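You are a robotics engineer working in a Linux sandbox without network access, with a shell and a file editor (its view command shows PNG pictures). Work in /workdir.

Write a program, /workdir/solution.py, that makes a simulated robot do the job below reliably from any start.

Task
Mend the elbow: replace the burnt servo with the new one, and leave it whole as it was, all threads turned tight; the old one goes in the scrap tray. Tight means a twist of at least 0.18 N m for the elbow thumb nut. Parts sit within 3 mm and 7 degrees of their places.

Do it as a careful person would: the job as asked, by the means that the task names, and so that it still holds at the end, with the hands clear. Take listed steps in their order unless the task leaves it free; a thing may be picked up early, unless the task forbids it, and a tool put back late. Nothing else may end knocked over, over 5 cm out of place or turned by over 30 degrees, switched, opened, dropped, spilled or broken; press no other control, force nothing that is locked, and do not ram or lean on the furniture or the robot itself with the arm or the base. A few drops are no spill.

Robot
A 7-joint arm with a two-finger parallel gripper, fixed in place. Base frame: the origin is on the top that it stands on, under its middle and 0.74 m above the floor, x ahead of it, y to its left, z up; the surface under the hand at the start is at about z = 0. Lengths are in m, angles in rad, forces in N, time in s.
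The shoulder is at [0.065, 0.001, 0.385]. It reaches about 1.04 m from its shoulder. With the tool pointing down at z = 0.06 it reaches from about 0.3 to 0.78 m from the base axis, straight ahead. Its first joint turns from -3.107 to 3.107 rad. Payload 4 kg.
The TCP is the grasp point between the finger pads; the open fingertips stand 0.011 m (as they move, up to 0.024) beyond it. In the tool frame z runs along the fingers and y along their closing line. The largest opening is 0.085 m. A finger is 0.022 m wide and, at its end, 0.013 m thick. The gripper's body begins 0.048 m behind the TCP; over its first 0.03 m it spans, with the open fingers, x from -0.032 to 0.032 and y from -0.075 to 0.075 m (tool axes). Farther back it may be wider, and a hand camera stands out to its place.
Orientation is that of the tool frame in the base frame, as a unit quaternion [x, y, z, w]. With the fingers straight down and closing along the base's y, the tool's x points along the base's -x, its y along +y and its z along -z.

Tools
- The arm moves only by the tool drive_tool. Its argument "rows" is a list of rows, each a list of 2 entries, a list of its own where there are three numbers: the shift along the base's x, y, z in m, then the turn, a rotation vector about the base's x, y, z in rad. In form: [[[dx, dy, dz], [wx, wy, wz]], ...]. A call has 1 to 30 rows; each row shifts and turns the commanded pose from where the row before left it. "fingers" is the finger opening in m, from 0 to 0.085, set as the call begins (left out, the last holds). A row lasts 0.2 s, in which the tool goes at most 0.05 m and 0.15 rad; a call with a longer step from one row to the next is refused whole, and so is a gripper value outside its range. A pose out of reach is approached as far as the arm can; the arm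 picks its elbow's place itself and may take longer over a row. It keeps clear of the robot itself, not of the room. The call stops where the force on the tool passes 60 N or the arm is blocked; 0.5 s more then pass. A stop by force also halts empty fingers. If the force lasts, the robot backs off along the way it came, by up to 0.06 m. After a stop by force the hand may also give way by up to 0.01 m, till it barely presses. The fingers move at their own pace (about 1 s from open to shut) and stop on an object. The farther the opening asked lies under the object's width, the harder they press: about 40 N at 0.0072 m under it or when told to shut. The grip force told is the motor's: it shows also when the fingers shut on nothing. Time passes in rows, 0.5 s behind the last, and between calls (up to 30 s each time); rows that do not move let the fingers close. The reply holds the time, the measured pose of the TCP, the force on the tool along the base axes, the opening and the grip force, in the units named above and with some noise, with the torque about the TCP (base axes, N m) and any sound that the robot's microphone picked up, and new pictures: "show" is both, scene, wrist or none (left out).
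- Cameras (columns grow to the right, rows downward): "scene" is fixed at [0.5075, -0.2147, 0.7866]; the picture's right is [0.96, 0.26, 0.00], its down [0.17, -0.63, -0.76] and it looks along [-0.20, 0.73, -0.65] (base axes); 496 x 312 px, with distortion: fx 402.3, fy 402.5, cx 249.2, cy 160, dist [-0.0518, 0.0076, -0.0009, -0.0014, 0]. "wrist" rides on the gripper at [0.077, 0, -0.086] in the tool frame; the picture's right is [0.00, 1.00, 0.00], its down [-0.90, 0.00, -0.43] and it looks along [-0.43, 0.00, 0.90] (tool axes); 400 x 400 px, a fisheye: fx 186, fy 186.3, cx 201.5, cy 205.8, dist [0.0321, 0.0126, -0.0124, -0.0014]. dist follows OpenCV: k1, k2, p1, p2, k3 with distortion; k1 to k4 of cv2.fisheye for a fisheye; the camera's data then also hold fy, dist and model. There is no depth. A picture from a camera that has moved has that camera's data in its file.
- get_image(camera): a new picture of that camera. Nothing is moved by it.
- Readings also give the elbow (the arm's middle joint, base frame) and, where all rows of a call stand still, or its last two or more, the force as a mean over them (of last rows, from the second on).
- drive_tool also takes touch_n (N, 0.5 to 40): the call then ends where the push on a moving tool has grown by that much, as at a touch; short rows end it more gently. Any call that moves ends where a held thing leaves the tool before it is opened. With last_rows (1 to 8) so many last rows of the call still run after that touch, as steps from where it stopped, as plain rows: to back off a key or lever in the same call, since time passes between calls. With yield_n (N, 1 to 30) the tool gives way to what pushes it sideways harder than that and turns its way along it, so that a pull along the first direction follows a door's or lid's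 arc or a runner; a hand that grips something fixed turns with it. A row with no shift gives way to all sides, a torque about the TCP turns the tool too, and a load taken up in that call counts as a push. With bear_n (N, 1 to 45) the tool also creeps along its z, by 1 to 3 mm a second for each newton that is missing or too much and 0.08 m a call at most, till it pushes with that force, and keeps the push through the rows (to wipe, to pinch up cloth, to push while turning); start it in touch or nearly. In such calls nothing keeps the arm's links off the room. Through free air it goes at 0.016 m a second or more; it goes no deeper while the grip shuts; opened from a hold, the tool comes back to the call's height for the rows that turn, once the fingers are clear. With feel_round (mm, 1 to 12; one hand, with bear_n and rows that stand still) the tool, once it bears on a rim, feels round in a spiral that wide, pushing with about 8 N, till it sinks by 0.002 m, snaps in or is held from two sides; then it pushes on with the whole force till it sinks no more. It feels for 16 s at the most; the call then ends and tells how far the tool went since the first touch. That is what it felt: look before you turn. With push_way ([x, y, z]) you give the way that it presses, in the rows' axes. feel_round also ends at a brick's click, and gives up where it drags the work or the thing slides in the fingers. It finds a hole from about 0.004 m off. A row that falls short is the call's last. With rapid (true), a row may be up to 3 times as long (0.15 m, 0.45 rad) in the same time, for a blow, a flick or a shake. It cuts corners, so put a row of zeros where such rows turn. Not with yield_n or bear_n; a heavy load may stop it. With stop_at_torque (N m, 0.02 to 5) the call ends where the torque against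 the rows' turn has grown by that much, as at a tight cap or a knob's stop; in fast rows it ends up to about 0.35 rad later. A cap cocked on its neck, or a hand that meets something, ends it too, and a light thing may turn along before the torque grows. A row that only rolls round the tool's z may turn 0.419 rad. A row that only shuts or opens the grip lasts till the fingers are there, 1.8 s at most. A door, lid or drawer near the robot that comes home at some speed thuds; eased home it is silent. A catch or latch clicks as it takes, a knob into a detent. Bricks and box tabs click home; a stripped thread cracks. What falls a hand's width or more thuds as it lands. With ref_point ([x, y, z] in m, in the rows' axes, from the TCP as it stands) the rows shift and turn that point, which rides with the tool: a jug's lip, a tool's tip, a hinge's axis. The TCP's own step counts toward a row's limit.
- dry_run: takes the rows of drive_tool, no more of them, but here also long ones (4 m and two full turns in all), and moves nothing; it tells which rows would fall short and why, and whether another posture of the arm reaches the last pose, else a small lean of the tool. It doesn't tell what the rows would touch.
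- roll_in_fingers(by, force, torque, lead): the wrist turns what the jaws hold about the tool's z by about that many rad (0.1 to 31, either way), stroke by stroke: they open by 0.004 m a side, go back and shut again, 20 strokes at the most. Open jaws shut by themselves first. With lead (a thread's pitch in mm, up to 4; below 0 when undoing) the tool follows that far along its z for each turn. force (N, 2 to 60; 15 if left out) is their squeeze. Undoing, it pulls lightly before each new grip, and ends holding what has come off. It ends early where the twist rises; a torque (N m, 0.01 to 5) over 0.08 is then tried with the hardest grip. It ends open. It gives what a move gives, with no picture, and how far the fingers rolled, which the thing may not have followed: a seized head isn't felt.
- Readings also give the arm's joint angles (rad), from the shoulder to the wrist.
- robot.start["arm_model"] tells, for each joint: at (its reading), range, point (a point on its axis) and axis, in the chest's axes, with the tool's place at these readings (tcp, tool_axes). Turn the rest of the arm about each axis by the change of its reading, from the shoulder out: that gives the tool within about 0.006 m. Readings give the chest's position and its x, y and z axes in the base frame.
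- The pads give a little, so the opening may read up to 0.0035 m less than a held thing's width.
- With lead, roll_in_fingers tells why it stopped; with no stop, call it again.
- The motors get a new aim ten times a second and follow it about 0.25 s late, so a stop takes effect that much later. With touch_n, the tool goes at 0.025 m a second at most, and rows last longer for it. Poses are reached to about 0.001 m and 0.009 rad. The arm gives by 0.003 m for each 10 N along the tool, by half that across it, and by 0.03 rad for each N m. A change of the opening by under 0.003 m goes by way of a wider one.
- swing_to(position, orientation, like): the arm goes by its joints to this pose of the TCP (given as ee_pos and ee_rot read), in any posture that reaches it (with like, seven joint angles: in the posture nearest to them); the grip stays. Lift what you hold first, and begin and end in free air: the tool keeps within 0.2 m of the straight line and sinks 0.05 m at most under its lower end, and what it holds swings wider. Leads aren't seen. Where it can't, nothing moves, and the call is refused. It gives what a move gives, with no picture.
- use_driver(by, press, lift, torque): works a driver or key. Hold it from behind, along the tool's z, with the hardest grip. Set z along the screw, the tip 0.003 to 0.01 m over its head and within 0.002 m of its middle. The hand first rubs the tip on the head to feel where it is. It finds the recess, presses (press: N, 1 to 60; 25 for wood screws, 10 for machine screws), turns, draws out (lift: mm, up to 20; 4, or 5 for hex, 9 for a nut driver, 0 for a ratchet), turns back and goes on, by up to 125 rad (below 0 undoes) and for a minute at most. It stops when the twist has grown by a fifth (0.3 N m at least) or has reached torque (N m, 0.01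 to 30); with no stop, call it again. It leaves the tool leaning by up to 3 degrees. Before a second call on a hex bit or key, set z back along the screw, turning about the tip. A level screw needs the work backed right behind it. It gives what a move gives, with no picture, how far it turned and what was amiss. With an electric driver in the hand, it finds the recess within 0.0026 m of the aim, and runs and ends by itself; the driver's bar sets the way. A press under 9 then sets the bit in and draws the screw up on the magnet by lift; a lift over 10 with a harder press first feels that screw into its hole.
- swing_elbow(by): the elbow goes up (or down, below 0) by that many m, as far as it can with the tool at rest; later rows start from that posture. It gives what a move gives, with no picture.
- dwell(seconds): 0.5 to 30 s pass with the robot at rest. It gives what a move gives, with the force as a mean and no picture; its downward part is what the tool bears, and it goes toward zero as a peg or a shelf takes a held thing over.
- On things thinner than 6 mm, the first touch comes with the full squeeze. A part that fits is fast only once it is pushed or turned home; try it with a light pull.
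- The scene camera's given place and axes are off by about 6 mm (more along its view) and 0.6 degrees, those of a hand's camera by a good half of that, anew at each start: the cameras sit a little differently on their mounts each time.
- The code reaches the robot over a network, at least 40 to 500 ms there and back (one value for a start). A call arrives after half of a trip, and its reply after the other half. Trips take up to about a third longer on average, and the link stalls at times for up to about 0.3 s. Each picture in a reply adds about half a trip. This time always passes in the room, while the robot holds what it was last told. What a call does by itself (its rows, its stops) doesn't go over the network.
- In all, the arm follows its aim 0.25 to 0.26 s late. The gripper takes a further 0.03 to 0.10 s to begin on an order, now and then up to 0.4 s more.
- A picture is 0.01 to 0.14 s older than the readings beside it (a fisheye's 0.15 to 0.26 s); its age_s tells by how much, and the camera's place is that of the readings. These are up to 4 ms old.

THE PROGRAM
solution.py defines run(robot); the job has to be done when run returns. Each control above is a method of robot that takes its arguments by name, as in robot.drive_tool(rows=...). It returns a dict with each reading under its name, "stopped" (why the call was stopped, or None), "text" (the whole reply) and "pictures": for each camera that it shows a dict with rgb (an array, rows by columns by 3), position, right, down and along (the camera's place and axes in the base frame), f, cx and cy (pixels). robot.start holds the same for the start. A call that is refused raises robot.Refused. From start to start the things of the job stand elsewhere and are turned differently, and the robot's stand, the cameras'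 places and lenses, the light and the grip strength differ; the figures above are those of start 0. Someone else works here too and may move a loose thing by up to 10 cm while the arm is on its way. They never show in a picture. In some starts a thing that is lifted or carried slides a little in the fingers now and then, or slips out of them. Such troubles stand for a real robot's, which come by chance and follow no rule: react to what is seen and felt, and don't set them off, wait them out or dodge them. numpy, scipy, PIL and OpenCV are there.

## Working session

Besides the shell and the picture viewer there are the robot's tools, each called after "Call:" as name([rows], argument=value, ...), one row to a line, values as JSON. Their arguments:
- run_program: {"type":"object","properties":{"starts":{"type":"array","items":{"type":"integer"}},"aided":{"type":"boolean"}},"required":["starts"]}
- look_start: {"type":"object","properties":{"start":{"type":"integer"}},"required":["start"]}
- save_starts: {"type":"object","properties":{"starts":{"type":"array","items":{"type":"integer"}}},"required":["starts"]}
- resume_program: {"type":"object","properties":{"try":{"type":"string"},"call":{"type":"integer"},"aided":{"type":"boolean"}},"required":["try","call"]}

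Start 0 reads:
t: 0.0
ee_pos: [-0.0509, 0.457, 0.3863]
ee_rot: [0.0, 1.0, 0.0, 0.0]
contact_force: [-0.4, 0.4, 0.7]
wrist_torque: [-0.01, -0.01, -0.02]
gripper_width: 0.0852
grip_force: 0.1
joint angles: [1.677, 0.414, -0.197, 1.407, 0.08, 1.33, 1.265]
elbow: [0.0488, 0.17, 0.772]
chest position: [-0.0001, -0.0001, 0.3848]
chest axes: [[1.0, 0.0, 0.0], [0.0, 1.0, 0.0], [0.0, 0.0, 1.0]]
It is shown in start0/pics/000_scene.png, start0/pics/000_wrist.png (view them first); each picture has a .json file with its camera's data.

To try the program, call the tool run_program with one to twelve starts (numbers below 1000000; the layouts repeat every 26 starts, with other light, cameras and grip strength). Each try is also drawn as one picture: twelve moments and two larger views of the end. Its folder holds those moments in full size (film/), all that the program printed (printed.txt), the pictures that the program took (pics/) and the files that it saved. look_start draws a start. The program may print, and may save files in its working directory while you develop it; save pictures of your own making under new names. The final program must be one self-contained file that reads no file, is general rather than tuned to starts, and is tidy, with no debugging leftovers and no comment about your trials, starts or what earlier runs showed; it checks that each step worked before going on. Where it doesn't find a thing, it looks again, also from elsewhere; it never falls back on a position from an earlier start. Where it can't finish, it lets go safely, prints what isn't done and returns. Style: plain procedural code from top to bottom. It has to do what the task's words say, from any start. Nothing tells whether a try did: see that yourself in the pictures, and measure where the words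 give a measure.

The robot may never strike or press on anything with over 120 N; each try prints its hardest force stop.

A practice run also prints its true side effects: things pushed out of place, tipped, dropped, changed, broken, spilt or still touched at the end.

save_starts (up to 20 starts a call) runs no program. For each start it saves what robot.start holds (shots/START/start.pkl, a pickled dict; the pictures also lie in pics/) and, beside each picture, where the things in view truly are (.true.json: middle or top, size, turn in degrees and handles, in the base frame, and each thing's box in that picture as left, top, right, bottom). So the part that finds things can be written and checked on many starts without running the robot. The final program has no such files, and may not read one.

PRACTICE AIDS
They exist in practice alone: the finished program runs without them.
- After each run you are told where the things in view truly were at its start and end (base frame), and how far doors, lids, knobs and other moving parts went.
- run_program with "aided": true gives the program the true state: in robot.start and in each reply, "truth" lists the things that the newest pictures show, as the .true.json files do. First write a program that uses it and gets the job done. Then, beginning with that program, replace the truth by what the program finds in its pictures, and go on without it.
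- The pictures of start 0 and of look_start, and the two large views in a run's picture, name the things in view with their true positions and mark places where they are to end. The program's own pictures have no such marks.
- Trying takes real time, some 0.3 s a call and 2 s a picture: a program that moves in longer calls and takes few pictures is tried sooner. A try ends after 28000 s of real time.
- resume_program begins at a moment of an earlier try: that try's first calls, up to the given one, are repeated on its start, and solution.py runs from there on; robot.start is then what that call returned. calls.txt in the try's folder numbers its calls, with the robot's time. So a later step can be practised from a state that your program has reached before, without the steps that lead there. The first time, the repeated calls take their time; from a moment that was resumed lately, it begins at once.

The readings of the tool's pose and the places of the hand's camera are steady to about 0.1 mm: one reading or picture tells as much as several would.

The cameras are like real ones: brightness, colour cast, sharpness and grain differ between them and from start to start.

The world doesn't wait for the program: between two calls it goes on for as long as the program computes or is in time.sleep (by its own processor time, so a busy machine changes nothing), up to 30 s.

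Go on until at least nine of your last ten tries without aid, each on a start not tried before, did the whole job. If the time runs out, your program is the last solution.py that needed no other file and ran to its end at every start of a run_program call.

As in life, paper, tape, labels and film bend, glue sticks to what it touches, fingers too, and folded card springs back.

```bash
cd /workdir; ls -laR . | head -50; cat start0/pics/*.json; nproc; free -g; python3 -c "import cv2, scipy, numpy; print(cv2.__version__, scipy.__version__, numpy.__version__)"
```

```text
.:
total 16
drwxr-xr-x  4 agent agent 4096 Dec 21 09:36 .
drwxr-xr-x 22 root  root  4096 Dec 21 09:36 ..
drwxr-xr-x  2 agent agent 4096 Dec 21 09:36 pics
drwxr-xr-x  3 agent agent 4096 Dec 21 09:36 start0

./pics:
total 8
drwxr-xr-x 2 agent agent 4096 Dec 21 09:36 .
drwxr-xr-x 4 agent agent 4096 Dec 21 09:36 ..

./start0:
total 12
drwxr-xr-x 3 agent agent 4096 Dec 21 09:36 .
drwxr-xr-x 4 agent agent 4096 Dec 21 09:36 ..
drwxr-xr-x 2 agent agent 4096 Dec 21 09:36 pics

./start0/pics:
total 436
drwxr-xr-x 2 agent agent   4096 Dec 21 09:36 .
drwxr-xr-x 3 agent agent   4096 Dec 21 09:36 ..
-rw-r--r-- 1 agent agent    278 Jan  1  1970 000_scene.json
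-rw-r--r-- 1 agent agent 217184 Jan  1  1970 000_scene.png
-rw-r--r-- 1 agent agent    273 Jan  1  1970 000_wrist.json
-rw-r--r-- 1 agent agent 205201 Jan  1  1970 000_wrist.png
{"position": [0.5075, -0.2147, 0.7866], "right": [0.9648, 0.2628, 0.0], "down": [0.1719, -0.6312, -0.7563], "along": [-0.1988, 0.7297, -0.6542], "f": 402.3, "cx": 249.2, "cy": 160.0, "fy": 402.5, "dist": [-0.0518, 0.0076, -0.0009, -0.0014, 0], "model": "radial", "age_s": 0.053}{"position": [-0.1272, 0.4575, 0.4728], "right": [0.0007, 1.0, 0.0004], "down": [0.9025, -0.0008, 0.4307], "along": [0.4307, 0.0001, -0.9025], "f": 186.0, "cx": 201.5, "cy": 205.8, "fy": 186.3, "dist": [0.0321, 0.0126, -0.0124, -0.0014], "model": "fisheye", "age_s": 0.205}2
               total        used        free      shared  buff/cache   available
Mem:               3           0           3           0           0           3
Swap:              0           0           0
4.12.0 1.16.1 2.3.5
```

View /workdir/start0/pics/000_scene.png

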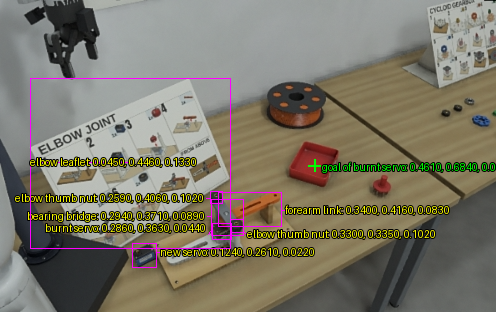

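View /workdir/start0/pics/000_wrist.png

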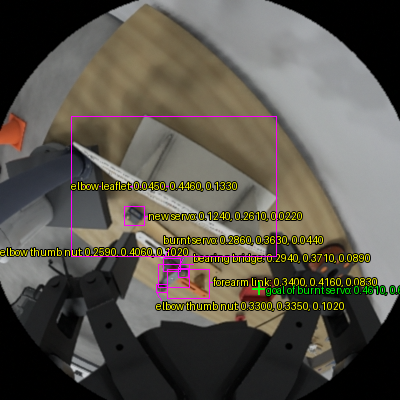

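Call:
save_starts(starts=[0,1,2,3,4,5,6,7,8,9,10,11,12,13,14,15,16,17,18,19])

```text
shots/0: start.pkl, pics/000_scene.true.json, pics/000_wrist.true.json
shots/1: start.pkl, pics/000_scene.true.json, pics/000_wrist.true.json
shots/2: start.pkl, pics/000_scene.true.json, pics/000_wrist.true.json
shots/3: start.pkl, pics/000_scene.true.json, pics/000_wrist.true.json
shots/4: start.pkl, pics/000_scene.true.json, pics/000_wrist.true.json
shots/5: start.pkl, pics/000_scene.true.json, pics/000_wrist.true.json
shots/6: start.pkl, pics/000_scene.true.json, pics/000_wrist.true.json
shots/7: start.pkl, pics/000_scene.true.json, pics/000_wrist.true.json
shots/8: start.pkl, pics/000_scene.true.json, pics/000_wrist.true.json
shots/9: start.pkl, pics/000_scene.true.json, pics/000_wrist.true.json
shots/10: start.pkl, pics/000_scene.true.json, pics/000_wrist.true.json
shots/11: start.pkl, pics/000_scene.true.json, pics/000_wrist.true.json
shots/12: start.pkl, pics/000_scene.true.json, pics/000_wrist.true.json
shots/13: start.pkl, pics/000_scene.true.json, pics/000_wrist.true.json
shots/14: start.pkl, pics/000_scene.true.json, pics/000_wrist.true.json
shots/15: start.pkl, pics/000_scene.true.json, pics/000_wrist.true.json
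shots/16: start.pkl, pics/000_scene.true.json, pics/000_wrist.true.json
shots/17: start.pkl, pics/000_scene.true.json, pics/000_wrist.true.json
shots/18: start.pkl, pics/000_scene.true.json, pics/000_wrist.true.json
shots/19: start.pkl, pics/000_scene.true.json, pics/000_wrist.true.json
```

Call:
look_start(start=1)

```text
t: 0.0
ee_pos: [0.3223, 0.3054, 0.3827]
ee_rot: [0.0, 1.0, 0.0, 0.0]
contact_force: [0.1, 0.1, 0.1]
wrist_torque: [0.03, 0.01, 0.01]
gripper_width: 0.0852
grip_force: 0.1
joint angles: [0.766, 0.257, -0.119, 1.641, 0.031, 1.246, 2.251]
elbow: [0.1376, 0.07, 0.7924]
chest position: [-0.0001, -0.0001, 0.3849]
chest axes: [[1.0, 0.0, 0.0], [0.0, 1.0, 0.0], [0.0, 0.0, 1.0]]
pictures: runs/002_start1/pics/000_scene.png, runs/002_start1/pics/000_wrist.png
```

Call:
save_starts(starts=[20,21,22,23,24,25,26,27,28,29,30,31,32,33,34,35,36,37,38,39])

```text
shots/20: start.pkl, pics/000_scene.true.json, pics/000_wrist.true.json
shots/21: start.pkl, pics/000_scene.true.json, pics/000_wrist.true.json
shots/22: start.pkl, pics/000_scene.true.json, pics/000_wrist.true.json
shots/23: start.pkl, pics/000_scene.true.json, pics/000_wrist.true.json
shots/24: start.pkl, pics/000_scene.true.json, pics/000_wrist.true.json
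shots/25: start.pkl, pics/000_scene.true.json, pics/000_wrist.true.json
shots/26: start.pkl, pics/000_scene.true.json, pics/000_wrist.true.json
shots/27: start.pkl, pics/000_scene.true.json, pics/000_wrist.true.json
shots/28: start.pkl, pics/000_scene.true.json, pics/000_wrist.true.json
shots/29: start.pkl, pics/000_scene.true.json, pics/000_wrist.true.json
shots/30: start.pkl, pics/000_scene.true.json, pics/000_wrist.true.json
shots/31: start.pkl, pics/000_scene.true.json, pics/000_wrist.true.json
shots/32: start.pkl, pics/000_scene.true.json, pics/000_wrist.true.json
shots/33: start.pkl, pics/000_scene.true.json, pics/000_wrist.true.json
shots/34: start.pkl, pics/000_scene.true.json, pics/000_wrist.true.json
shots/35: start.pkl, pics/000_scene.true.json, pics/000_wrist.true.json
shots/36: start.pkl, pics/000_scene.true.json, pics/000_wrist.true.json
shots/37: start.pkl, pics/000_scene.true.json, pics/000_wrist.true.json
shots/38: start.pkl, pics/000_scene.true.json, pics/000_wrist.true.json
shots/39: start.pkl, pics/000_scene.true.json, pics/000_wrist.true.json
```

```bash
cd /workdir; ls -R shots/0; cat shots/0/pics/000_scene.true.json; echo; cat shots/0/pics/000_wrist.true.json; python3 -c "
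import pickle
d=pickle.load(open('shots/0/start.pkl','rb'))
for k,v in d.items():
    if k=='pictures':
        for c,p in v.items():
            print(c,{a:(b if a!='rgb' else b.shape) for a,b in p.items()})
    else: print(k,':',v)
"
```

```text
shots/0:
pics
start.pkl

shots/0/pics:
000_scene.json
000_scene.png
000_scene.true.json
000_wrist.json
000_wrist.png
000_wrist.true.json
{"time_s": 0.0, "things": [{"name": "new servo", "centre": [0.124, 0.261, 0.022], "size": [0.045, 0.024, 0.044], "yaw": -131.0, "tilt": 0, "foot_top_z": [0.0, 0.044], "box": [132, 243, 156, 267]}, {"name": "forearm link", "centre": [0.34, 0.416, 0.083], "size": [0.166, 0.036, 0.024], "yaw": 45.0, "tilt": 0, "foot_top_z": [0.071, 0.095], "box": [218, 192, 281, 226]}, {"name": "bearing bridge", "centre": [0.294, 0.371, 0.089], "size": [0.026, 0.126, 0.01], "yaw": 45.0, "tilt": 0, "foot_top_z": [0.084, 0.094], "box": [211, 199, 243, 235]}, {"name": "elbow thumb nut", "centre": [0.33, 0.335, 0.102], "size": [0.028, 0.028, 0.015], "yaw": 45.0, "tilt": 0, "foot_top_z": [0.094, 0.109], "box": [230, 219, 243, 232]}, {"name": "elbow thumb nut", "centre": [0.259, 0.406, 0.102], "size": [0.028, 0.028, 0.015], "yaw": 45.0, "tilt": 0, "foot_top_z": [0.094, 0.109], "box": [210, 191, 222, 203]}, {"name": "burnt servo", "centre": [0.286, 0.363, 0.044], "size": [0.045, 0.024, 0.044], "yaw": 45.0, "tilt": 0, "foot_top_z": [0.022, 0.066], "box": [212, 223, 231, 239]}, {"name": "scrap", "top": [0.461, 0.684, 0.004], "size": [0.134, 0.104], "yaw": 80.0}, {"name": "elbow leaflet", "centre": [0.045, 0.446, 0.133], "size": [0.42, 0.193, 0.265], "yaw": 58.0, "tilt": 0, "foot_top_z": [0.0, 0.265], "box": [30, 78, 230, 248]}]}
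{"time_s": 0.0, "things": [{"name": "new servo", "centre": [0.124, 0.261, 0.022], "size": [0.045, 0.024, 0.044], "yaw": -131.0, "tilt": 0, "foot_top_z": [0.0, 0.044], "box": [124, 206, 144, 225]}, {"name": "forearm link", "centre": [0.34, 0.416, 0.083], "size": [0.166, 0.036, 0.024], "yaw": 45.0, "tilt": 0, "foot_top_z": [0.071, 0.095], "box": [167, 269, 209, 298]}, {"name": "bearing bridge", "centre": [0.294, 0.371, 0.089], "size": [0.026, 0.126, 0.01], "yaw": 45.0, "tilt": 0, "foot_top_z": [0.084, 0.094], "box": [158, 264, 189, 287]}, {"name": "elbow thumb nut", "centre": [0.33, 0.335, 0.102], "size": [0.028, 0.028, 0.015], "yaw": 45.0, "tilt": 0, "foot_top_z": [0.094, 0.109], "box": [156, 284, 167, 292]}, {"name": "elbow thumb nut", "centre": [0.259, 0.406, 0.102], "size": [0.028, 0.028, 0.015], "yaw": 45.0, "tilt": 0, "foot_top_z": [0.094, 0.109], "box": [178, 268, 188, 277]}, {"name": "burnt servo", "centre": [0.286, 0.363, 0.044], "size": [0.045, 0.024, 0.044], "yaw": 45.0, "tilt": 0, "foot_top_z": [0.022, 0.066], "box": [163, 258, 180, 271]}, {"name": "scrap", "top": [0.461, 0.684, 0.004], "size": [0.134, 0.104], "yaw": 80.0}, {"name": "elbow leaflet", "centre": [0.045, 0.446, 0.133], "size": [0.42, 0.193, 0.265], "yaw": 58.0, "tilt": 0, "foot_top_z": [0.0, 0.265], "box": [71, 116, 276, 256]}]}stopped : None
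text : t: 0.0
ee_pos: [-0.0509, 0.457, 0.3863]
ee_rot: [0.0, 1.0, 0.0, 0.0]
contact_force: [-0.4, 0.4, 0.7]
wrist_torque: [-0.01, -0.01, -0.02]
gripper_width: 0.0852
grip_force: 0.1
joint angles: [1.677, 0.414, -0.197, 1.407, 0.08, 1.33, 1.265]
elbow: [0.0488, 0.17, 0.772]
chest position: [-0.0001, -0.0001, 0.3848]
chest axes: [[1.0, 0.0, 0.0], [0.0, 1.0, 0.0], [0.0, 0.0, 1.0]]
t : 0.0
ee_pos : [-0.0509, 0.457, 0.3863]
ee_rot : [0.0, 1.0, 0.0, 0.0]
contact_force : [-0.4, 0.4, 0.7]
wrist_torque : [-0.01, -0.01, -0.02]
gripper_width : 0.0852
grip_force : 0.1
joint angles : [1.677, 0.414, -0.197, 1.407, 0.08, 1.33, 1.265]
elbow : [0.0488, 0.17, 0.772]
chest position : [-0.0001, -0.0001, 0.3848]
chest axes : [[1.0, 0.0, 0.0], [0.0, 1.0, 0.0], [0.0, 0.0, 1.0]]
scene {'position': array([ 0.5075, -0.2147,  0.7866]), 'right': array([0.9648, 0.2628, 0.    ]), 'down': array([ 0.1719, -0.6312, -0.7563]), 'along': array([-0.1988,  0.7297, -0.6542]), 'f': 402.3, 'cx': 249.2, 'cy': 160.0, 'fy': 402.5, 'dist': array([-0.0518,  0.0076, -0.0009, -0.0014,  0.    ]), 'model': 'radial', 'age_s': 0.053, 'rgb': (312, 496, 3)}
wrist {'position': array([-0.1272,  0.4575,  0.4728]), 'right': array([7.e-04, 1.e+00, 4.e-04]), 'down': array([ 9.025e-01, -8.000e-04,  4.307e-01]), 'along': array([ 4.307e-01,  1.000e-04, -9.025e-01]), 'f': 186.0, 'cx': 201.5, 'cy': 205.8, 'fy': 186.3, 'dist': array([ 0.0321,  0.0126, -0.0124, -0.0014]), 'model': 'fisheye', 'age_s': 0.205, 'rgb': (400, 400, 3)}
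arm_model : {'at': [1.67709, 0.41399, -0.1967, 1.40604, 0.08116, 1.32942, 1.26467], 'range': [[-3.05433, 3.05433], [-2.19911, 2.19911], [-3.05433, 3.05433], [0.03491, 2.53073], [-3.05433, 3.05433], [-2.04204, 2.04204], [-3.05433, 3.05433]], 'point': [[0.06, 0.0, -0.1283], [0.0653, 0.0006, 0.0], [0.0627, 0.0854, 0.1926], [0.0476, 0.1677, 0.3858], [-0.0195, 0.3589, 0.3365], [-0.0506, 0.4569, 0.3112], [-0.0508, 0.4569, 0.1437]], 'axis': [[0.0, 0.0, 1.0], [-0.9944, -0.1061, 0.0], [0.0427, -0.4, -0.9155], [-0.9562, -0.2819, 0.0786], [0.2926, -0.9259, 0.2389], [-0.9535, -0.3014, -0.0001], [0.0, -0.0002, 1.0]], 'slides': [False, False, False, False, False, False, False], 'tcp': [-0.0508, 0.457, 0.0017], 'tool_axes': [[-1.0, 0.0, 0.0], [0.0, 1.0, 0.0002], [0.0, 0.0002, -1.0]]}
```

```bash
cd /workdir; python3 -c "
import json,pickle
for s in range(40):
    d=pickle.load(open(f'shots/{s}/start.pkl','rb'))
    t=json.load(open(f'shots/{s}/pics/000_scene.true.json'))
    print(s,'ee',d['ee_pos'],'cam',d['pictures']['scene']['position'], d['pictures']['scene']['rgb'].shape, d['pictures']['wrist']['rgb'].shape)
    for th in t['things']:
        print('    ',th['name'],th.get('centre',th.get('top')),th['size'],th['yaw'])
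" > /tmp/all.txt; head -130 /tmp/all.txt
python3 -c "
import cv2,numpy as np
for k in range(0,26,9):
    ims=[cv2.imread(f'shots/{s}/pics/000_scene.png') for s in range(k,k+9)]
    ims=[cv2.resize(i,(496,312)) for i in ims]
    cv2.imwrite(f'pics/m{k}.png',np.vstack([np.hstack(ims[i*3:i*3+3]) for i in range(3)]))
"
```

```text
0 ee [-0.0509, 0.457, 0.3863] cam [ 0.5075 -0.2147  0.7866] (312, 496, 3) (400, 400, 3)
     new servo [0.124, 0.261, 0.022] [0.045, 0.024, 0.044] -131.0
     forearm link [0.34, 0.416, 0.083] [0.166, 0.036, 0.024] 45.0
     bearing bridge [0.294, 0.371, 0.089] [0.026, 0.126, 0.01] 45.0
     elbow thumb nut [0.33, 0.335, 0.102] [0.028, 0.028, 0.015] 45.0
     elbow thumb nut [0.259, 0.406, 0.102] [0.028, 0.028, 0.015] 45.0
     burnt servo [0.286, 0.363, 0.044] [0.045, 0.024, 0.044] 45.0
     scrap [0.461, 0.684, 0.004] [0.134, 0.104] 80.0
     elbow leaflet [0.045, 0.446, 0.133] [0.42, 0.193, 0.265] 58.0
1 ee [0.3223, 0.3054, 0.3827] cam [ 0.4263 -0.4685  0.6793] (312, 496, 3) (400, 400, 3)
     new servo [0.391, -0.04, 0.022] [0.045, 0.024, 0.044] -160.0
     forearm link [0.552, 0.204, 0.083] [0.166, 0.036, 0.024] 45.0
     bearing bridge [0.506, 0.158, 0.089] [0.026, 0.126, 0.01] 45.0
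     elbow thumb nut [0.542, 0.123, 0.102] [0.028, 0.028, 0.015] 45.0
     elbow thumb nut [0.471, 0.194, 0.102] [0.028, 0.028, 0.015] 45.0
     burnt servo [0.499, 0.151, 0.044] [0.045, 0.024, 0.044] 45.0
     scrap [0.688, 0.445, 0.004] [0.134, 0.104] 30.0
     elbow leaflet [0.287, 0.388, 0.133] [0.42, 0.193, 0.265] 55.0
2 ee [0.5363, 0.0869, 0.3063] cam [-0.3061 -0.349   0.6572] (312, 496, 3) (400, 400, 3)
     new servo [0.138, -0.249, 0.022] [0.045, 0.024, 0.044] -154.0
     servo horn [0.42, -0.246, 0.069] [0.028, 0.028, 0.02] 0.0
     forearm link [0.485, -0.246, 0.083] [0.166, 0.036, 0.024] 0.0
     bearing bridge [0.42, -0.246, 0.089] [0.026, 0.126, 0.01] 0.0
     elbow thumb nut [0.42, -0.296, 0.102] [0.028, 0.028, 0.015] 0.0
     elbow thumb nut [0.42, -0.196, 0.102] [0.028, 0.028, 0.015] 0.0
     burnt servo [0.409, -0.246, 0.044] [0.045, 0.024, 0.044] 0.0
     scrap [0.697, -0.243, 0.004] [0.134, 0.104] 26.0
     elbow leaflet [0.428, 0.036, 0.133] [0.42, 0.193, 0.265] -9.0
     orange filament spool [0.88, 0.124, 0.033] [0.2, 0.2, 0.065] 17.0
3 ee [0.4885, 0.1766, 0.392] cam [ 0.5291 -0.4266  0.6818] (312, 496, 3) (400, 400, 3)
     new servo [0.521, 0.078, 0.022] [0.045, 0.024, 0.044] -102.0
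     servo horn [0.471, 0.194, 0.069] [0.028, 0.028, 0.02] 45.0
     forearm link [0.517, 0.24, 0.083] [0.166, 0.036, 0.024] 45.0
     bearing bridge [0.471, 0.194, 0.089] [0.026, 0.126, 0.01] 45.0
     elbow thumb nut [0.506, 0.158, 0.102] [0.028, 0.028, 0.015] 45.0
     elbow thumb nut [0.436, 0.229, 0.102] [0.028, 0.028, 0.015] 45.0
     burnt servo [0.463, 0.186, 0.044] [0.045, 0.024, 0.044] 45.0
     scrap [0.655, 0.389, 0.004] [0.134, 0.104] 64.0
     elbow leaflet [0.278, 0.424, 0.133] [0.42, 0.193, 0.265] 57.0
4 ee [0.3296, 0.406, 0.3037] cam [1.2432 0.559  1.0596] (312, 496, 3) (400, 400, 3)
     new servo [0.386, -0.056, 0.022] [0.045, 0.024, 0.044] -30.0
     forearm link [0.482, 0.204, 0.083] [0.166, 0.036, 0.024] 45.0
     bearing bridge [0.436, 0.158, 0.089] [0.026, 0.126, 0.01] 45.0
     elbow thumb nut [0.471, 0.123, 0.102] [0.028, 0.028, 0.015] 45.0
     elbow thumb nut [0.4, 0.194, 0.102] [0.028, 0.028, 0.015] 45.0
     burnt servo [0.428, 0.151, 0.044] [0.045, 0.024, 0.044] 45.0
     scrap [0.639, 0.318, 0.004] [0.134, 0.104] 25.0
     elbow leaflet [0.245, 0.441, 0.133] [0.42, 0.193, 0.265] 49.0
     scrap tray [0.639, 0.318, 0.018] [0.14, 0.11, 0.035] 25.0
5 ee [0.4167, -0.1943, 0.3905] cam [-0.4669 -0.7264  0.6314] (312, 496, 3) (400, 400, 3)
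     new servo [0.035, -0.314, 0.022] [0.045, 0.024, 0.044] -17.0
     forearm link [0.204, -0.552, 0.083] [0.166, 0.036, 0.024] -45.0
     bearing bridge [0.158, -0.506, 0.089] [0.026, 0.126, 0.01] -45.0
     elbow thumb nut [0.123, -0.542, 0.102] [0.028, 0.028, 0.015] -45.0
     elbow thumb nut [0.194, -0.471, 0.102] [0.028, 0.028, 0.015] -45.0
     burnt servo [0.151, -0.499, 0.044] [0.045, 0.024, 0.044] -45.0
     scrap [0.456, -0.726, 0.004] [0.134, 0.104] -32.0
     elbow leaflet [0.329, -0.295, 0.133] [0.42, 0.193, 0.265] -26.0
6 ee [0.4997, 0.1345, 0.3776] cam [ 0.1356 -0.5867  0.8307] (312, 496, 3) (400, 400, 3)
     new servo [0.501, -0.275, 0.022] [0.045, 0.024, 0.044] 76.0
     forearm link [0.535, -0.146, 0.083] [0.166, 0.036, 0.024] 0.0
     bearing bridge [0.47, -0.146, 0.089] [0.026, 0.126, 0.01] 0.0
     elbow thumb nut [0.47, -0.196, 0.102] [0.028, 0.028, 0.015] 0.0
     elbow thumb nut [0.47, -0.096, 0.102] [0.028, 0.028, 0.015] 0.0
     burnt servo [0.459, -0.146, 0.044] [0.045, 0.024, 0.044] 0.0
     scrap [0.758, -0.041, 0.004] [0.134, 0.104] -31.0
     elbow leaflet [0.452, 0.191, 0.133] [0.42, 0.193, 0.265] 4.0
7 ee [0.4675, 0.2148, 0.3197] cam [ 0.5892 -0.7564  0.9372] (312, 496, 3) (400, 400, 3)
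     new servo [0.358, -0.052, 0.022] [0.045, 0.024, 0.044] 120.0
     forearm link [0.552, 0.204, 0.083] [0.166, 0.036, 0.024] 45.0
     bearing bridge [0.506, 0.158, 0.089] [0.026, 0.126, 0.01] 45.0
     elbow thumb nut [0.542, 0.123, 0.102] [0.028, 0.028, 0.015] 45.0
     elbow thumb nut [0.471, 0.194, 0.102] [0.028, 0.028, 0.015] 45.0
     burnt servo [0.499, 0.151, 0.044] [0.045, 0.024, 0.044] 45.0
     scrap [0.664, 0.393, 0.004] [0.134, 0.104] 67.0
     elbow leaflet [0.344, 0.459, 0.133] [0.42, 0.193, 0.265] 49.0
     scrap tray [0.664, 0.393, 0.018] [0.14, 0.11, 0.035] 67.0
8 ee [0.5322, -0.1098, 0.3815] cam [-0.2891 -0.1311  0.9114] (312, 496, 3) (400, 400, 3)
     new servo [0.014, -0.288, 0.022] [0.045, 0.024, 0.044] 33.0
     forearm link [0.346, -0.411, 0.083] [0.166, 0.036, 0.024] -45.0
     bearing bridge [0.3, -0.365, 0.089] [0.026, 0.126, 0.01] -45.0
     elbow thumb nut [0.264, -0.4, 0.102] [0.028, 0.028, 0.015] -45.0
     elbow thumb nut [0.335, -0.33, 0.102] [0.028, 0.028, 0.015] -45.0
     burnt servo [0.292, -0.357, 0.044] [0.045, 0.024, 0.044] -45.0
     scrap [0.532, -0.577, 0.004] [0.134, 0.104] -31.0
     elbow leaflet [0.422, -0.14, 0.133] [0.42, 0.193, 0.265] -64.0
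9 ee [0.2847, 0.4083, 0.3227] cam [1.4261 0.2318 0.9814] (312, 496, 3) (400, 400, 3)
     new servo [0.326, 0.039, 0.022] [0.045, 0.024, 0.044] -101.0
     forearm link [0.552, 0.204, 0.083] [0.166, 0.036, 0.024] 45.0
     bearing bridge [0.506, 0.158, 0.089] [0.026, 0.126, 0.01] 45.0
     elbow thumb nut [0.542, 0.123, 0.102] [0.028, 0.028, 0.015] 45.0
     elbow thumb nut [0.471, 0.194, 0.102] [0.028, 0.028, 0.015] 45.0
     burnt servo [0.499, 0.151, 0.044] [0.045, 0.024, 0.044] 45.0
     scrap [0.67, 0.441, 0.004] [0.134, 0.104] 25.0
     elbow leaflet [0.303, 0.338, 0.133] [0.42, 0.193, 0.265] 43.0
10 ee [0.1353, -0.4391, 0.3787] cam [ 0.0729 -1.4309  1.0689] (312, 496, 3) (400, 400, 3)
     new servo [0.017, -0.323, 0.022] [0.045, 0.024, 0.044] -116.0
     forearm link [0.204, -0.552, 0.083] [0.166, 0.036, 0.024] -45.0
     bearing bridge [0.158, -0.506, 0.089] [0.026, 0.126, 0.01] -45.0
     elbow thumb nut [0.123, -0.542, 0.102] [0.028, 0.028, 0.015] -45.0
     elbow thumb nut [0.194, -0.471, 0.102] [0.028, 0.028, 0.015] -45.0
     burnt servo [0.151, -0.499, 0.044] [0.045, 0.024, 0.044] -45.0
     scrap [0.482, -0.686, 0.004] [0.134, 0.104] -86.0
     elbow leaflet [0.351, -0.306, 0.133] [0.42, 0.193, 0.265] -61.0
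11 ee [0.0198, 0.426, 0.3501] cam [ 0.3169 -0.2578  0.7813] (312, 496, 3) (400, 400, 3)
     new servo [0.13, 0.351, 0.022] [0.045, 0.024, 0.044] -60.0
     forearm link [0.34, 0.416, 0.083] [0.166, 0.036, 0.024] 45.0
     bearing bridge [0.294, 0.371, 0.089] [0.026, 0.126, 0.01] 45.0
     elbow thumb nut [0.33, 0.335, 0.102] [0.028, 0.028, 0.015] 45.0
     elbow thumb nut [0.259, 0.406, 0.102] [0.028, 0.028, 0.015] 45.0
     burnt servo [0.286, 0.363, 0.044] [0.045, 0.024, 0.044] 45.0
     scrap [0.536, 0.666, 0.004] [0.134, 0.104] 51.0
     elbow leaflet [0.018, 0.455, 0.133] [0.42, 0.193, 0.265] 48.0
12 ee [0.4187, 0.0636, 0.3919] cam [1.1091 0.2455 0.8514] (312, 496, 3) (400, 400, 3)
     new servo [0.346, -0.05, 0.022] [0.045, 0.024, 0.044] -78.0
     forearm link [0.552, 0.204, 0.083] [0.166, 0.036, 0.024] 45.0
     bearing bridge [0.506, 0.158, 0.089] [0.026, 0.126, 0.01] 45.0
     elbow thumb nut [0.542, 0.123, 0.102] [0.028, 0.028, 0.015] 45.0
     elbow thumb nut [0.471, 0.194, 0.102] [0.028, 0.028, 0.015] 45.0
     burnt servo [0.499, 0.151, 0.044] [0.045, 0.024, 0.044] 45.0
     scrap [0.69, 0.424, 0.004] [0.134, 0.104] 25.0
     elbow leaflet [0.27, 0.339, 0.133] [0.42, 0.193, 0.265] 51.0
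13 ee [0.0914, 0.4893, 0.3167] cam [1.1351 0.4563 1.0388] (312, 496, 3) (400, 400, 3)
     new servo [0.026, 0.32, 0.022] [0.045, 0.024, 0.044] 135.0
     forearm link [0.34, 0.416, 0.083] [0.166, 0.036, 0.024] 45.0
     bearing bridge [0.294, 0.371, 0.089] [0.026, 0.126, 0.01] 45.0
     elbow thumb nut [0.33, 0.335, 0.102] [0.028, 0.028, 0.015] 45.0
     elbow thumb nut [0.259, 0.406, 0.102] [0.028, 0.028, 0.015] 45.0
     burnt servo [0.286, 0.363, 0.044] [0.045, 0.024, 0.044] 45.0
     scrap [0.317, 0.639, 0.004] [0.134, 0.104] 15.0
```

View /workdir/pics/m0.png

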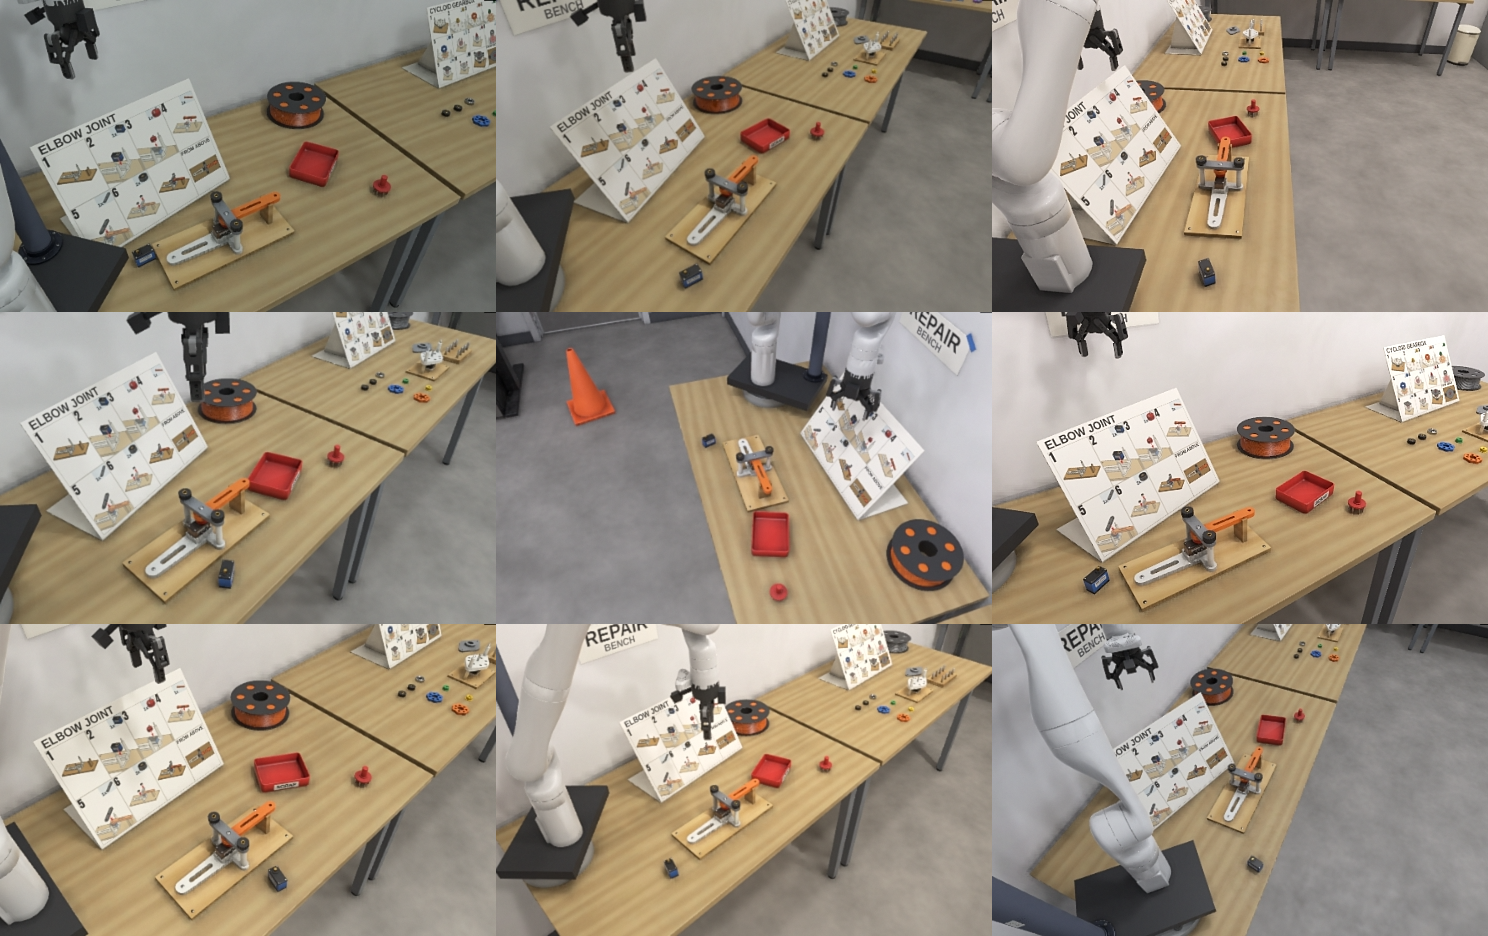

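View /workdir/pics/m9.png

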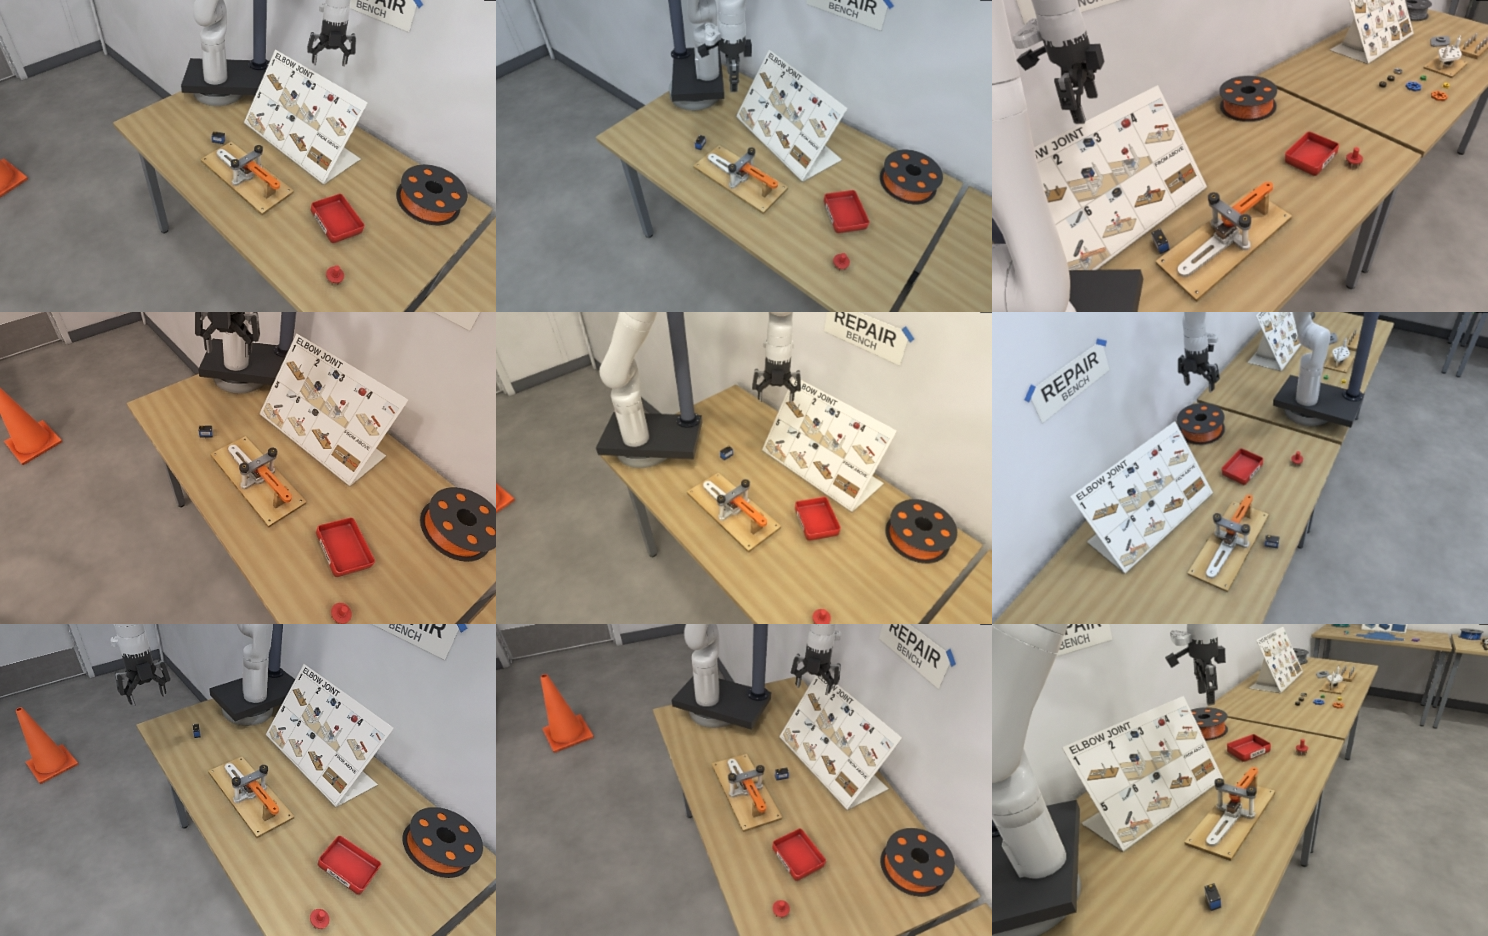

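View /workdir/pics/m18.png

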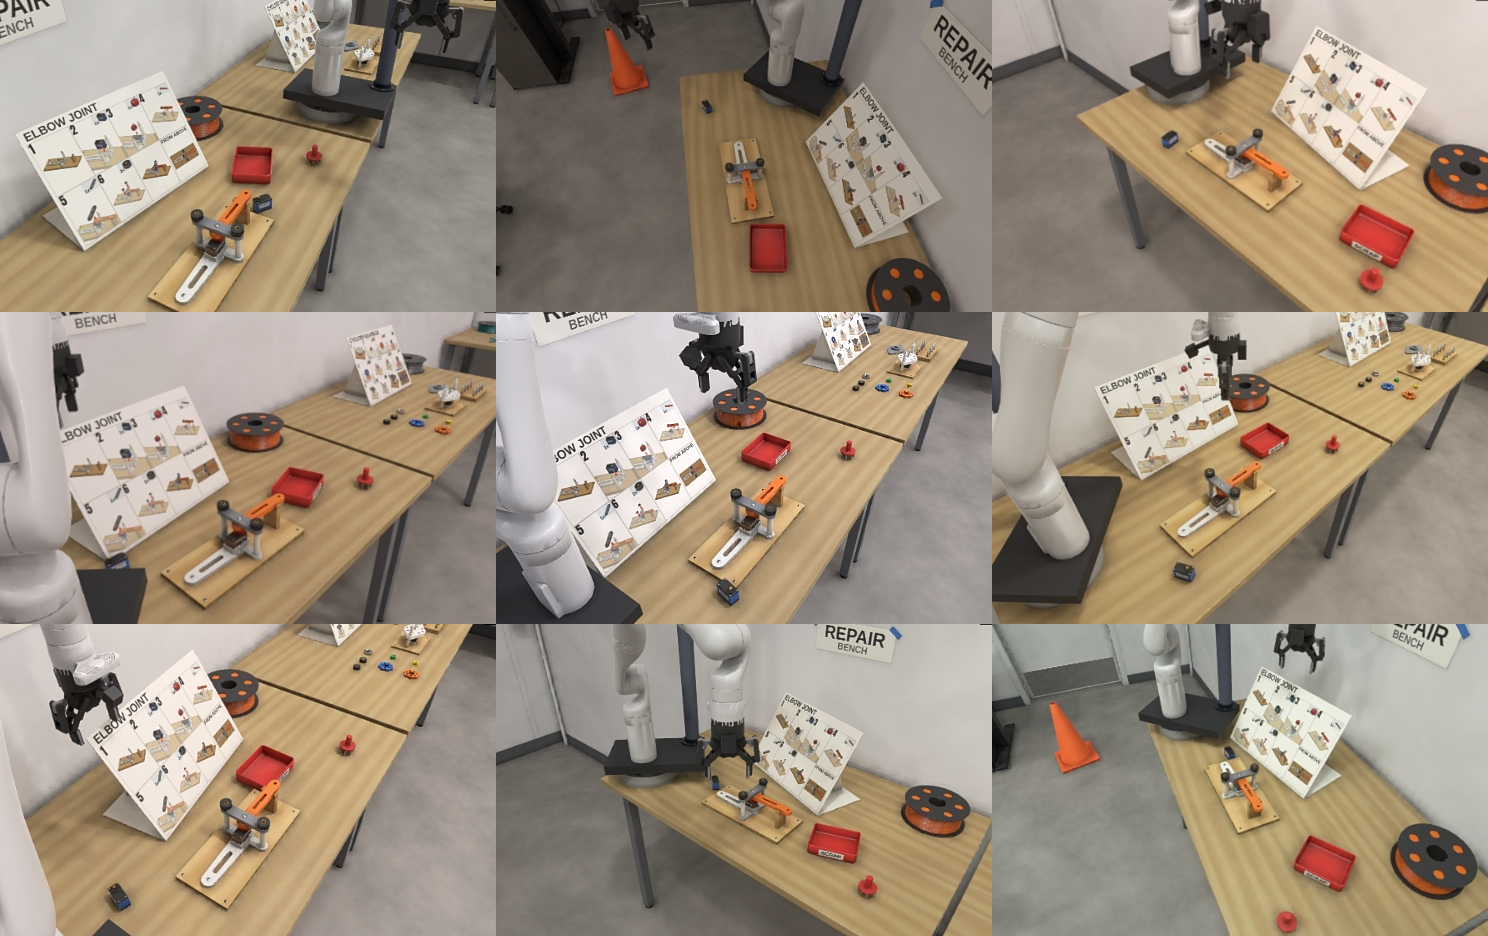

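```bash
cd /workdir; python3 -c "
import json,pickle,numpy as np
for s in range(40):
    d=pickle.load(open(f'shots/{s}/start.pkl','rb'))
    T={}
    for c in ['scene','wrist']:
      for th in json.load(open(f'shots/{s}/pics/000_{c}.true.json'))['things']:
        T[th['name']]=th
    b=T['bearing bridge']; o=np.array(b['centre'][:2]); a=np.radians(b['yaw']); R=np.array([[np.cos(a),np.sin(a)],[-np.sin(a),np.cos(a)]])
    def rel(n):
        if n not in T: return None
        th=T[n]; p=np.array(th.get('centre',th.get('top'))[:2]); return np.round(R@(p-o),3).tolist(), (th['yaw']-b['yaw']+180)%360-180
    print(s,o,b['yaw'],'new',rel('new servo'),'scrap',rel('scrap'),'leaf',rel('elbow leaflet'), 'rnew %.2f rscrap %.2f'%(np.hypot(*T['new servo']['centre'][:2]),np.hypot(*T['scrap']['top'][:2])), [k for k in T if k not in ('new servo','forearm link','bearing bridge','elbow thumb nut','burnt servo','scrap','elbow leaflet','scrap tray','servo horn')])
"
```

```text
0 [0.294 0.371] 45.0 new ([-0.198, 0.042], -176.0) scrap ([0.339, 0.103], 35.0) leaf ([-0.123, 0.229], 13.0) rnew 0.29 rscrap 0.82 []
1 [0.506 0.158] 45.0 new ([-0.221, -0.059], 155.0) scrap ([0.332, 0.074], -15.0) leaf ([0.008, 0.317], 10.0) rnew 0.39 rscrap 0.82 []
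2 [ 0.42  -0.246] 0.0 new ([-0.282, -0.003], -154.0) scrap ([0.277, 0.003], 26.0) leaf ([0.008, 0.282], -9.0) rnew 0.28 rscrap 0.74 ['orange filament spool']
3 [0.471 0.194] 45.0 new ([-0.047, -0.117], -147.0) scrap ([0.268, 0.008], 19.0) leaf ([0.026, 0.299], 12.0) rnew 0.53 rscrap 0.76 []
4 [0.436 0.158] 45.0 new ([-0.187, -0.116], -75.0) scrap ([0.257, -0.03], -20.0) leaf ([0.065, 0.335], 4.0) rnew 0.39 rscrap 0.71 []
5 [ 0.158 -0.506] -45.0 new ([-0.223, 0.049], 28.0) scrap ([0.366, 0.055], 13.0) leaf ([-0.028, 0.27], 19.0) rnew 0.32 rscrap 0.86 []
6 [ 0.47  -0.146] 0.0 new ([0.031, -0.129], 76.0) scrap ([0.288, 0.105], -31.0) leaf ([-0.018, 0.337], 4.0) rnew 0.57 rscrap 0.76 []
7 [0.506 0.158] 45.0 new ([-0.253, -0.044], 75.0) scrap ([0.278, 0.054], 22.0) leaf ([0.098, 0.327], 4.0) rnew 0.36 rscrap 0.77 []
8 [ 0.3   -0.365] -45.0 new ([-0.257, -0.148], 78.0) scrap ([0.314, 0.014], 14.0) leaf ([-0.073, 0.245], -19.0) rnew 0.29 rscrap 0.78 []
9 [0.506 0.158] 45.0 new ([-0.211, 0.043], -146.0) scrap ([0.316, 0.084], -20.0) leaf ([-0.016, 0.271], -2.0) rnew 0.33 rscrap 0.80 []
10 [ 0.158 -0.506] -45.0 new ([-0.229, 0.03], -71.0) scrap ([0.356, 0.102], -41.0) leaf ([-0.005, 0.278], -16.0) rnew 0.32 rscrap 0.84 []
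11 [0.294 0.371] 45.0 new ([-0.13, 0.102], -105.0) scrap ([0.38, 0.037], 6.0) leaf ([-0.136, 0.255], 3.0) rnew 0.37 rscrap 0.85 []
12 [0.506 0.158] 45.0 new ([-0.26, -0.034], -123.0) scrap ([0.318, 0.058], -20.0) leaf ([-0.039, 0.295], 6.0) rnew 0.35 rscrap 0.81 []
13 [0.294 0.371] 45.0 new ([-0.226, 0.153], 90.0) scrap ([0.206, 0.173], -30.0) leaf ([0.047, 0.378], 2.0) rnew 0.32 rscrap 0.71 []
14 [ 0.78  -0.004] 180.0 new ([0.045, -0.124], 104.0) scrap ([0.316, 0.108], -8.0) leaf ([-0.026, 0.295], -13.0) rnew 0.74 rscrap 0.48 ['orange filament spool']
15 [ 0.42  -0.246] 0.0 new ([-0.385, -0.012], -22.0) scrap ([0.365, 0.097], 16.0) leaf None rnew 0.26 rscrap 0.80 []
16 [0.365 0.3  ] 45.0 new ([-0.023, 0.148], -99.0) scrap ([0.298, 0.054], 8.0) leaf ([-0.025, 0.355], 8.0) rnew 0.46 rscrap 0.77 []
17 [0.542 0.123] 45.0 new ([-0.296, -0.086], 46.0) scrap ([0.366, 0.12], -27.0) leaf ([-0.037, 0.255], -11.0) rnew 0.42 rscrap 0.85 []
18 [ 0.78  -0.004] 180.0 new ([0.185, -0.02], 143.0) scrap ([0.324, 0.077], 22.0) leaf None rnew 0.60 rscrap 0.46 ['output flange']
19 [0.471 0.123] 45.0 new ([-0.357, -0.095], -160.0) scrap ([0.25, 0.025], -11.0) leaf None rnew 0.35 rscrap 0.71 []
20 [ 0.47  -0.146] 0.0 new ([-0.239, -0.071], 99.0) scrap ([0.385, 0.045], 8.0) leaf ([0.092, 0.303], -15.0) rnew 0.32 rscrap 0.86 []
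21 [0.294 0.371] 45.0 new ([-0.223, 0.15], 173.0) scrap ([0.287, 0.052], 17.0) leaf ([-0.028, 0.301], 7.0) rnew 0.32 rscrap 0.76 []
22 [ 0.47  -0.146] 0.0 new ([-0.191, -0.065], -102.0) scrap ([0.297, 0.149], 1.0) leaf ([-0.109, 0.295], 1.0) rnew 0.35 rscrap 0.77 []
23 [0.4   0.194] 45.0 new ([-0.212, -0.095], -63.0) scrap ([0.298, 0.112], -3.0) leaf ([0.103, 0.353], 0.0) rnew 0.32 rscrap 0.72 ['output flange']
24 [ 0.054 -0.47 ] -90.0 new ([-0.276, 0.133], 74.0) scrap ([0.223, 0.08], 0.0) leaf ([0.09, 0.278], 8.0) rnew 0.27 rscrap 0.71 []
25 [0.294 0.371] 45.0 new ([-0.21, 0.04], 141.0) scrap ([0.284, 0.03], 21.0) leaf None rnew 0.28 rscrap 0.76 []
26 [0.294 0.371] 45.0 new ([-0.198, 0.042], -176.0) scrap ([0.339, 0.103], 35.0) leaf ([-0.123, 0.229], 13.0) rnew 0.29 rscrap 0.82 []
27 [0.506 0.158] 45.0 new ([-0.221, -0.059], 155.0) scrap ([0.332, 0.074], -15.0) leaf None rnew 0.39 rscrap 0.82 []
28 [ 0.42  -0.246] 0.0 new ([-0.282, -0.003], -154.0) scrap ([0.277, 0.003], 26.0) leaf ([0.008, 0.282], -9.0) rnew 0.28 rscrap 0.74 []
29 [0.471 0.194] 45.0 new ([-0.047, -0.117], -147.0) scrap ([0.268, 0.008], 19.0) leaf ([0.026, 0.299], 12.0) rnew 0.53 rscrap 0.76 []
30 [0.436 0.158] 45.0 new ([-0.187, -0.116], -75.0) scrap ([0.257, -0.03], -20.0) leaf ([0.065, 0.335], 4.0) rnew 0.39 rscrap 0.71 []
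31 [ 0.158 -0.506] -45.0 new ([-0.223, 0.049], 28.0) scrap ([0.366, 0.055], 13.0) leaf ([-0.028, 0.27], 19.0) rnew 0.32 rscrap 0.86 []
32 [ 0.47  -0.146] 0.0 new ([0.031, -0.129], 76.0) scrap ([0.288, 0.105], -31.0) leaf ([-0.018, 0.337], 4.0) rnew 0.57 rscrap 0.76 []
33 [0.506 0.158] 45.0 new ([-0.253, -0.044], 75.0) scrap ([0.278, 0.054], 22.0) leaf None rnew 0.36 rscrap 0.77 []
34 [ 0.3   -0.365] -45.0 new ([-0.257, -0.148], 78.0) scrap ([0.314, 0.014], 14.0) leaf ([-0.073, 0.245], -19.0) rnew 0.29 rscrap 0.78 []
35 [0.506 0.158] 45.0 new ([-0.211, 0.043], -146.0) scrap ([0.316, 0.084], -20.0) leaf ([-0.016, 0.271], -2.0) rnew 0.33 rscrap 0.80 []
36 [ 0.158 -0.506] -45.0 new ([-0.229, 0.03], -71.0) scrap ([0.356, 0.102], -41.0) leaf ([-0.005, 0.278], -16.0) rnew 0.32 rscrap 0.84 []
37 [0.294 0.371] 45.0 new ([-0.13, 0.102], -105.0) scrap ([0.38, 0.037], 6.0) leaf ([-0.136, 0.255], 3.0) rnew 0.37 rscrap 0.85 []
38 [0.506 0.158] 45.0 new ([-0.26, -0.034], -123.0) scrap ([0.318, 0.058], -20.0) leaf None rnew 0.35 rscrap 0.81 []
39 [0.294 0.371] 45.0 new ([-0.226, 0.153], 90.0) scrap ([0.206, 0.173], -30.0) leaf ([0.047, 0.378], 2.0) rnew 0.32 rscrap 0.71 []
```

```bash
mkdir -p /workdir/dev; cd /workdir; cat > dev/base.py <<'EOF'
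import numpy as np, cv2, pickle, time
from scipy.spatial.transform import Rotation as Rot

def pose(r):
    return np.array(r["ee_pos"], float), Rot.from_quat(r["ee_rot"])

def down(yaw):
    return Rot.from_euler("z", yaw) * Rot.from_quat([0, 1, 0, 0])

class S: pass
S.n = 0
def go(robot, p, R=None, step=0.045, **kw):
    p0, R0 = pose(S.r)
    R = R0 if R is None else R
    d = np.asarray(p, float) - p0
    w = (R * R0.inv()).as_rotvec()
    n = max(1, int(np.ceil(max(np.linalg.norm(d) / step, np.linalg.norm(w) / 0.14))))
    rows = [[(d / n).tolist(), (w / n).tolist()]] * n
    while rows:
        k = dict(kw)
        if len(rows) > 30: k.pop("show", None)
        S.r = robot.drive_tool(rows=rows[:30], **k)
        rows = rows[30:]
        if S.r["stopped"]:
            print("stopped", S.r["stopped"]); break
    return S.r

def snap(robot, name, cam="wrist"):
    robot.dwell(seconds=0.5)
    r = robot.get_image(camera=cam)
    pickle.dump(r, open(name + ".pkl", "wb"))
    return r

def cam_pose(eye, target, up=(0, 0, 1)):
    """tool pose that puts the wrist camera at eye, looking at target"""
    al = np.array(target, float) - eye; al /= np.linalg.norm(al)
    ri = np.cross(al, up); ri /= np.linalg.norm(ri)
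    dn = np.cross(al, ri)
    C = np.array([ri, dn, al]).T
    T = np.array([[0, 1, 0], [-0.9025, 0, -0.4307], [-0.4307, 0, 0.9025]]).T
    R = Rot.from_matrix(C @ T.T)
    return np.array(eye) - R.apply([0.077, 0, -0.086]), R
EOF
cat dev/base.py > solution.py; cat >> solution.py <<'EOF'

def run(robot):
    S.r = robot.start
    print(robot.start.keys())
    T = {}
    for t in robot.start["truth"]: 
        print(t)
    o = np.array([0.47, -0.146, 0])
    go(robot, [0.47, -0.146, 0.36], down(0))
    print(S.r["text"])
    snap(robot, "a0")
    for i, (dx, dy, z, yaw) in enumerate([(0, 0, .25, 0), (0.0, 0, .16, 0), (-0.04, 0, .135, 0), (0.1,0,.135,0), (0,0,.15,np.pi/2), (0,0,.15,0), (0,0,.15,-np.pi/2)]):
        go(robot, o + [dx, dy, z], down(yaw))
        print(S.r["text"])
        snap(robot, f"a{i+1}")
    go(robot, o + [0, 0, .25], down(0))
    # leaflet
    go(robot, o + [0, 0, .30], down(np.pi/2))
    for i, (dx, z) in enumerate([(-0.13, .19), (0, .19), (0.13, .19), (0.13, .09), (0, .09), (-0.13, .09)]):
        tgt = np.array([0.452 + dx, 0.10 + z * 0.55 + dx * 0.07, z])
        n = np.array([0.06, -0.87, 0.5])
        eye = tgt + n * 0.165
        p, R = cam_pose(eye, tgt)
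        print(p)
        go(robot, p, R, touch_n=5)
        print(S.r["text"])
        snap(robot, f"l{i}")
EOF
```

```text
(no output)
```

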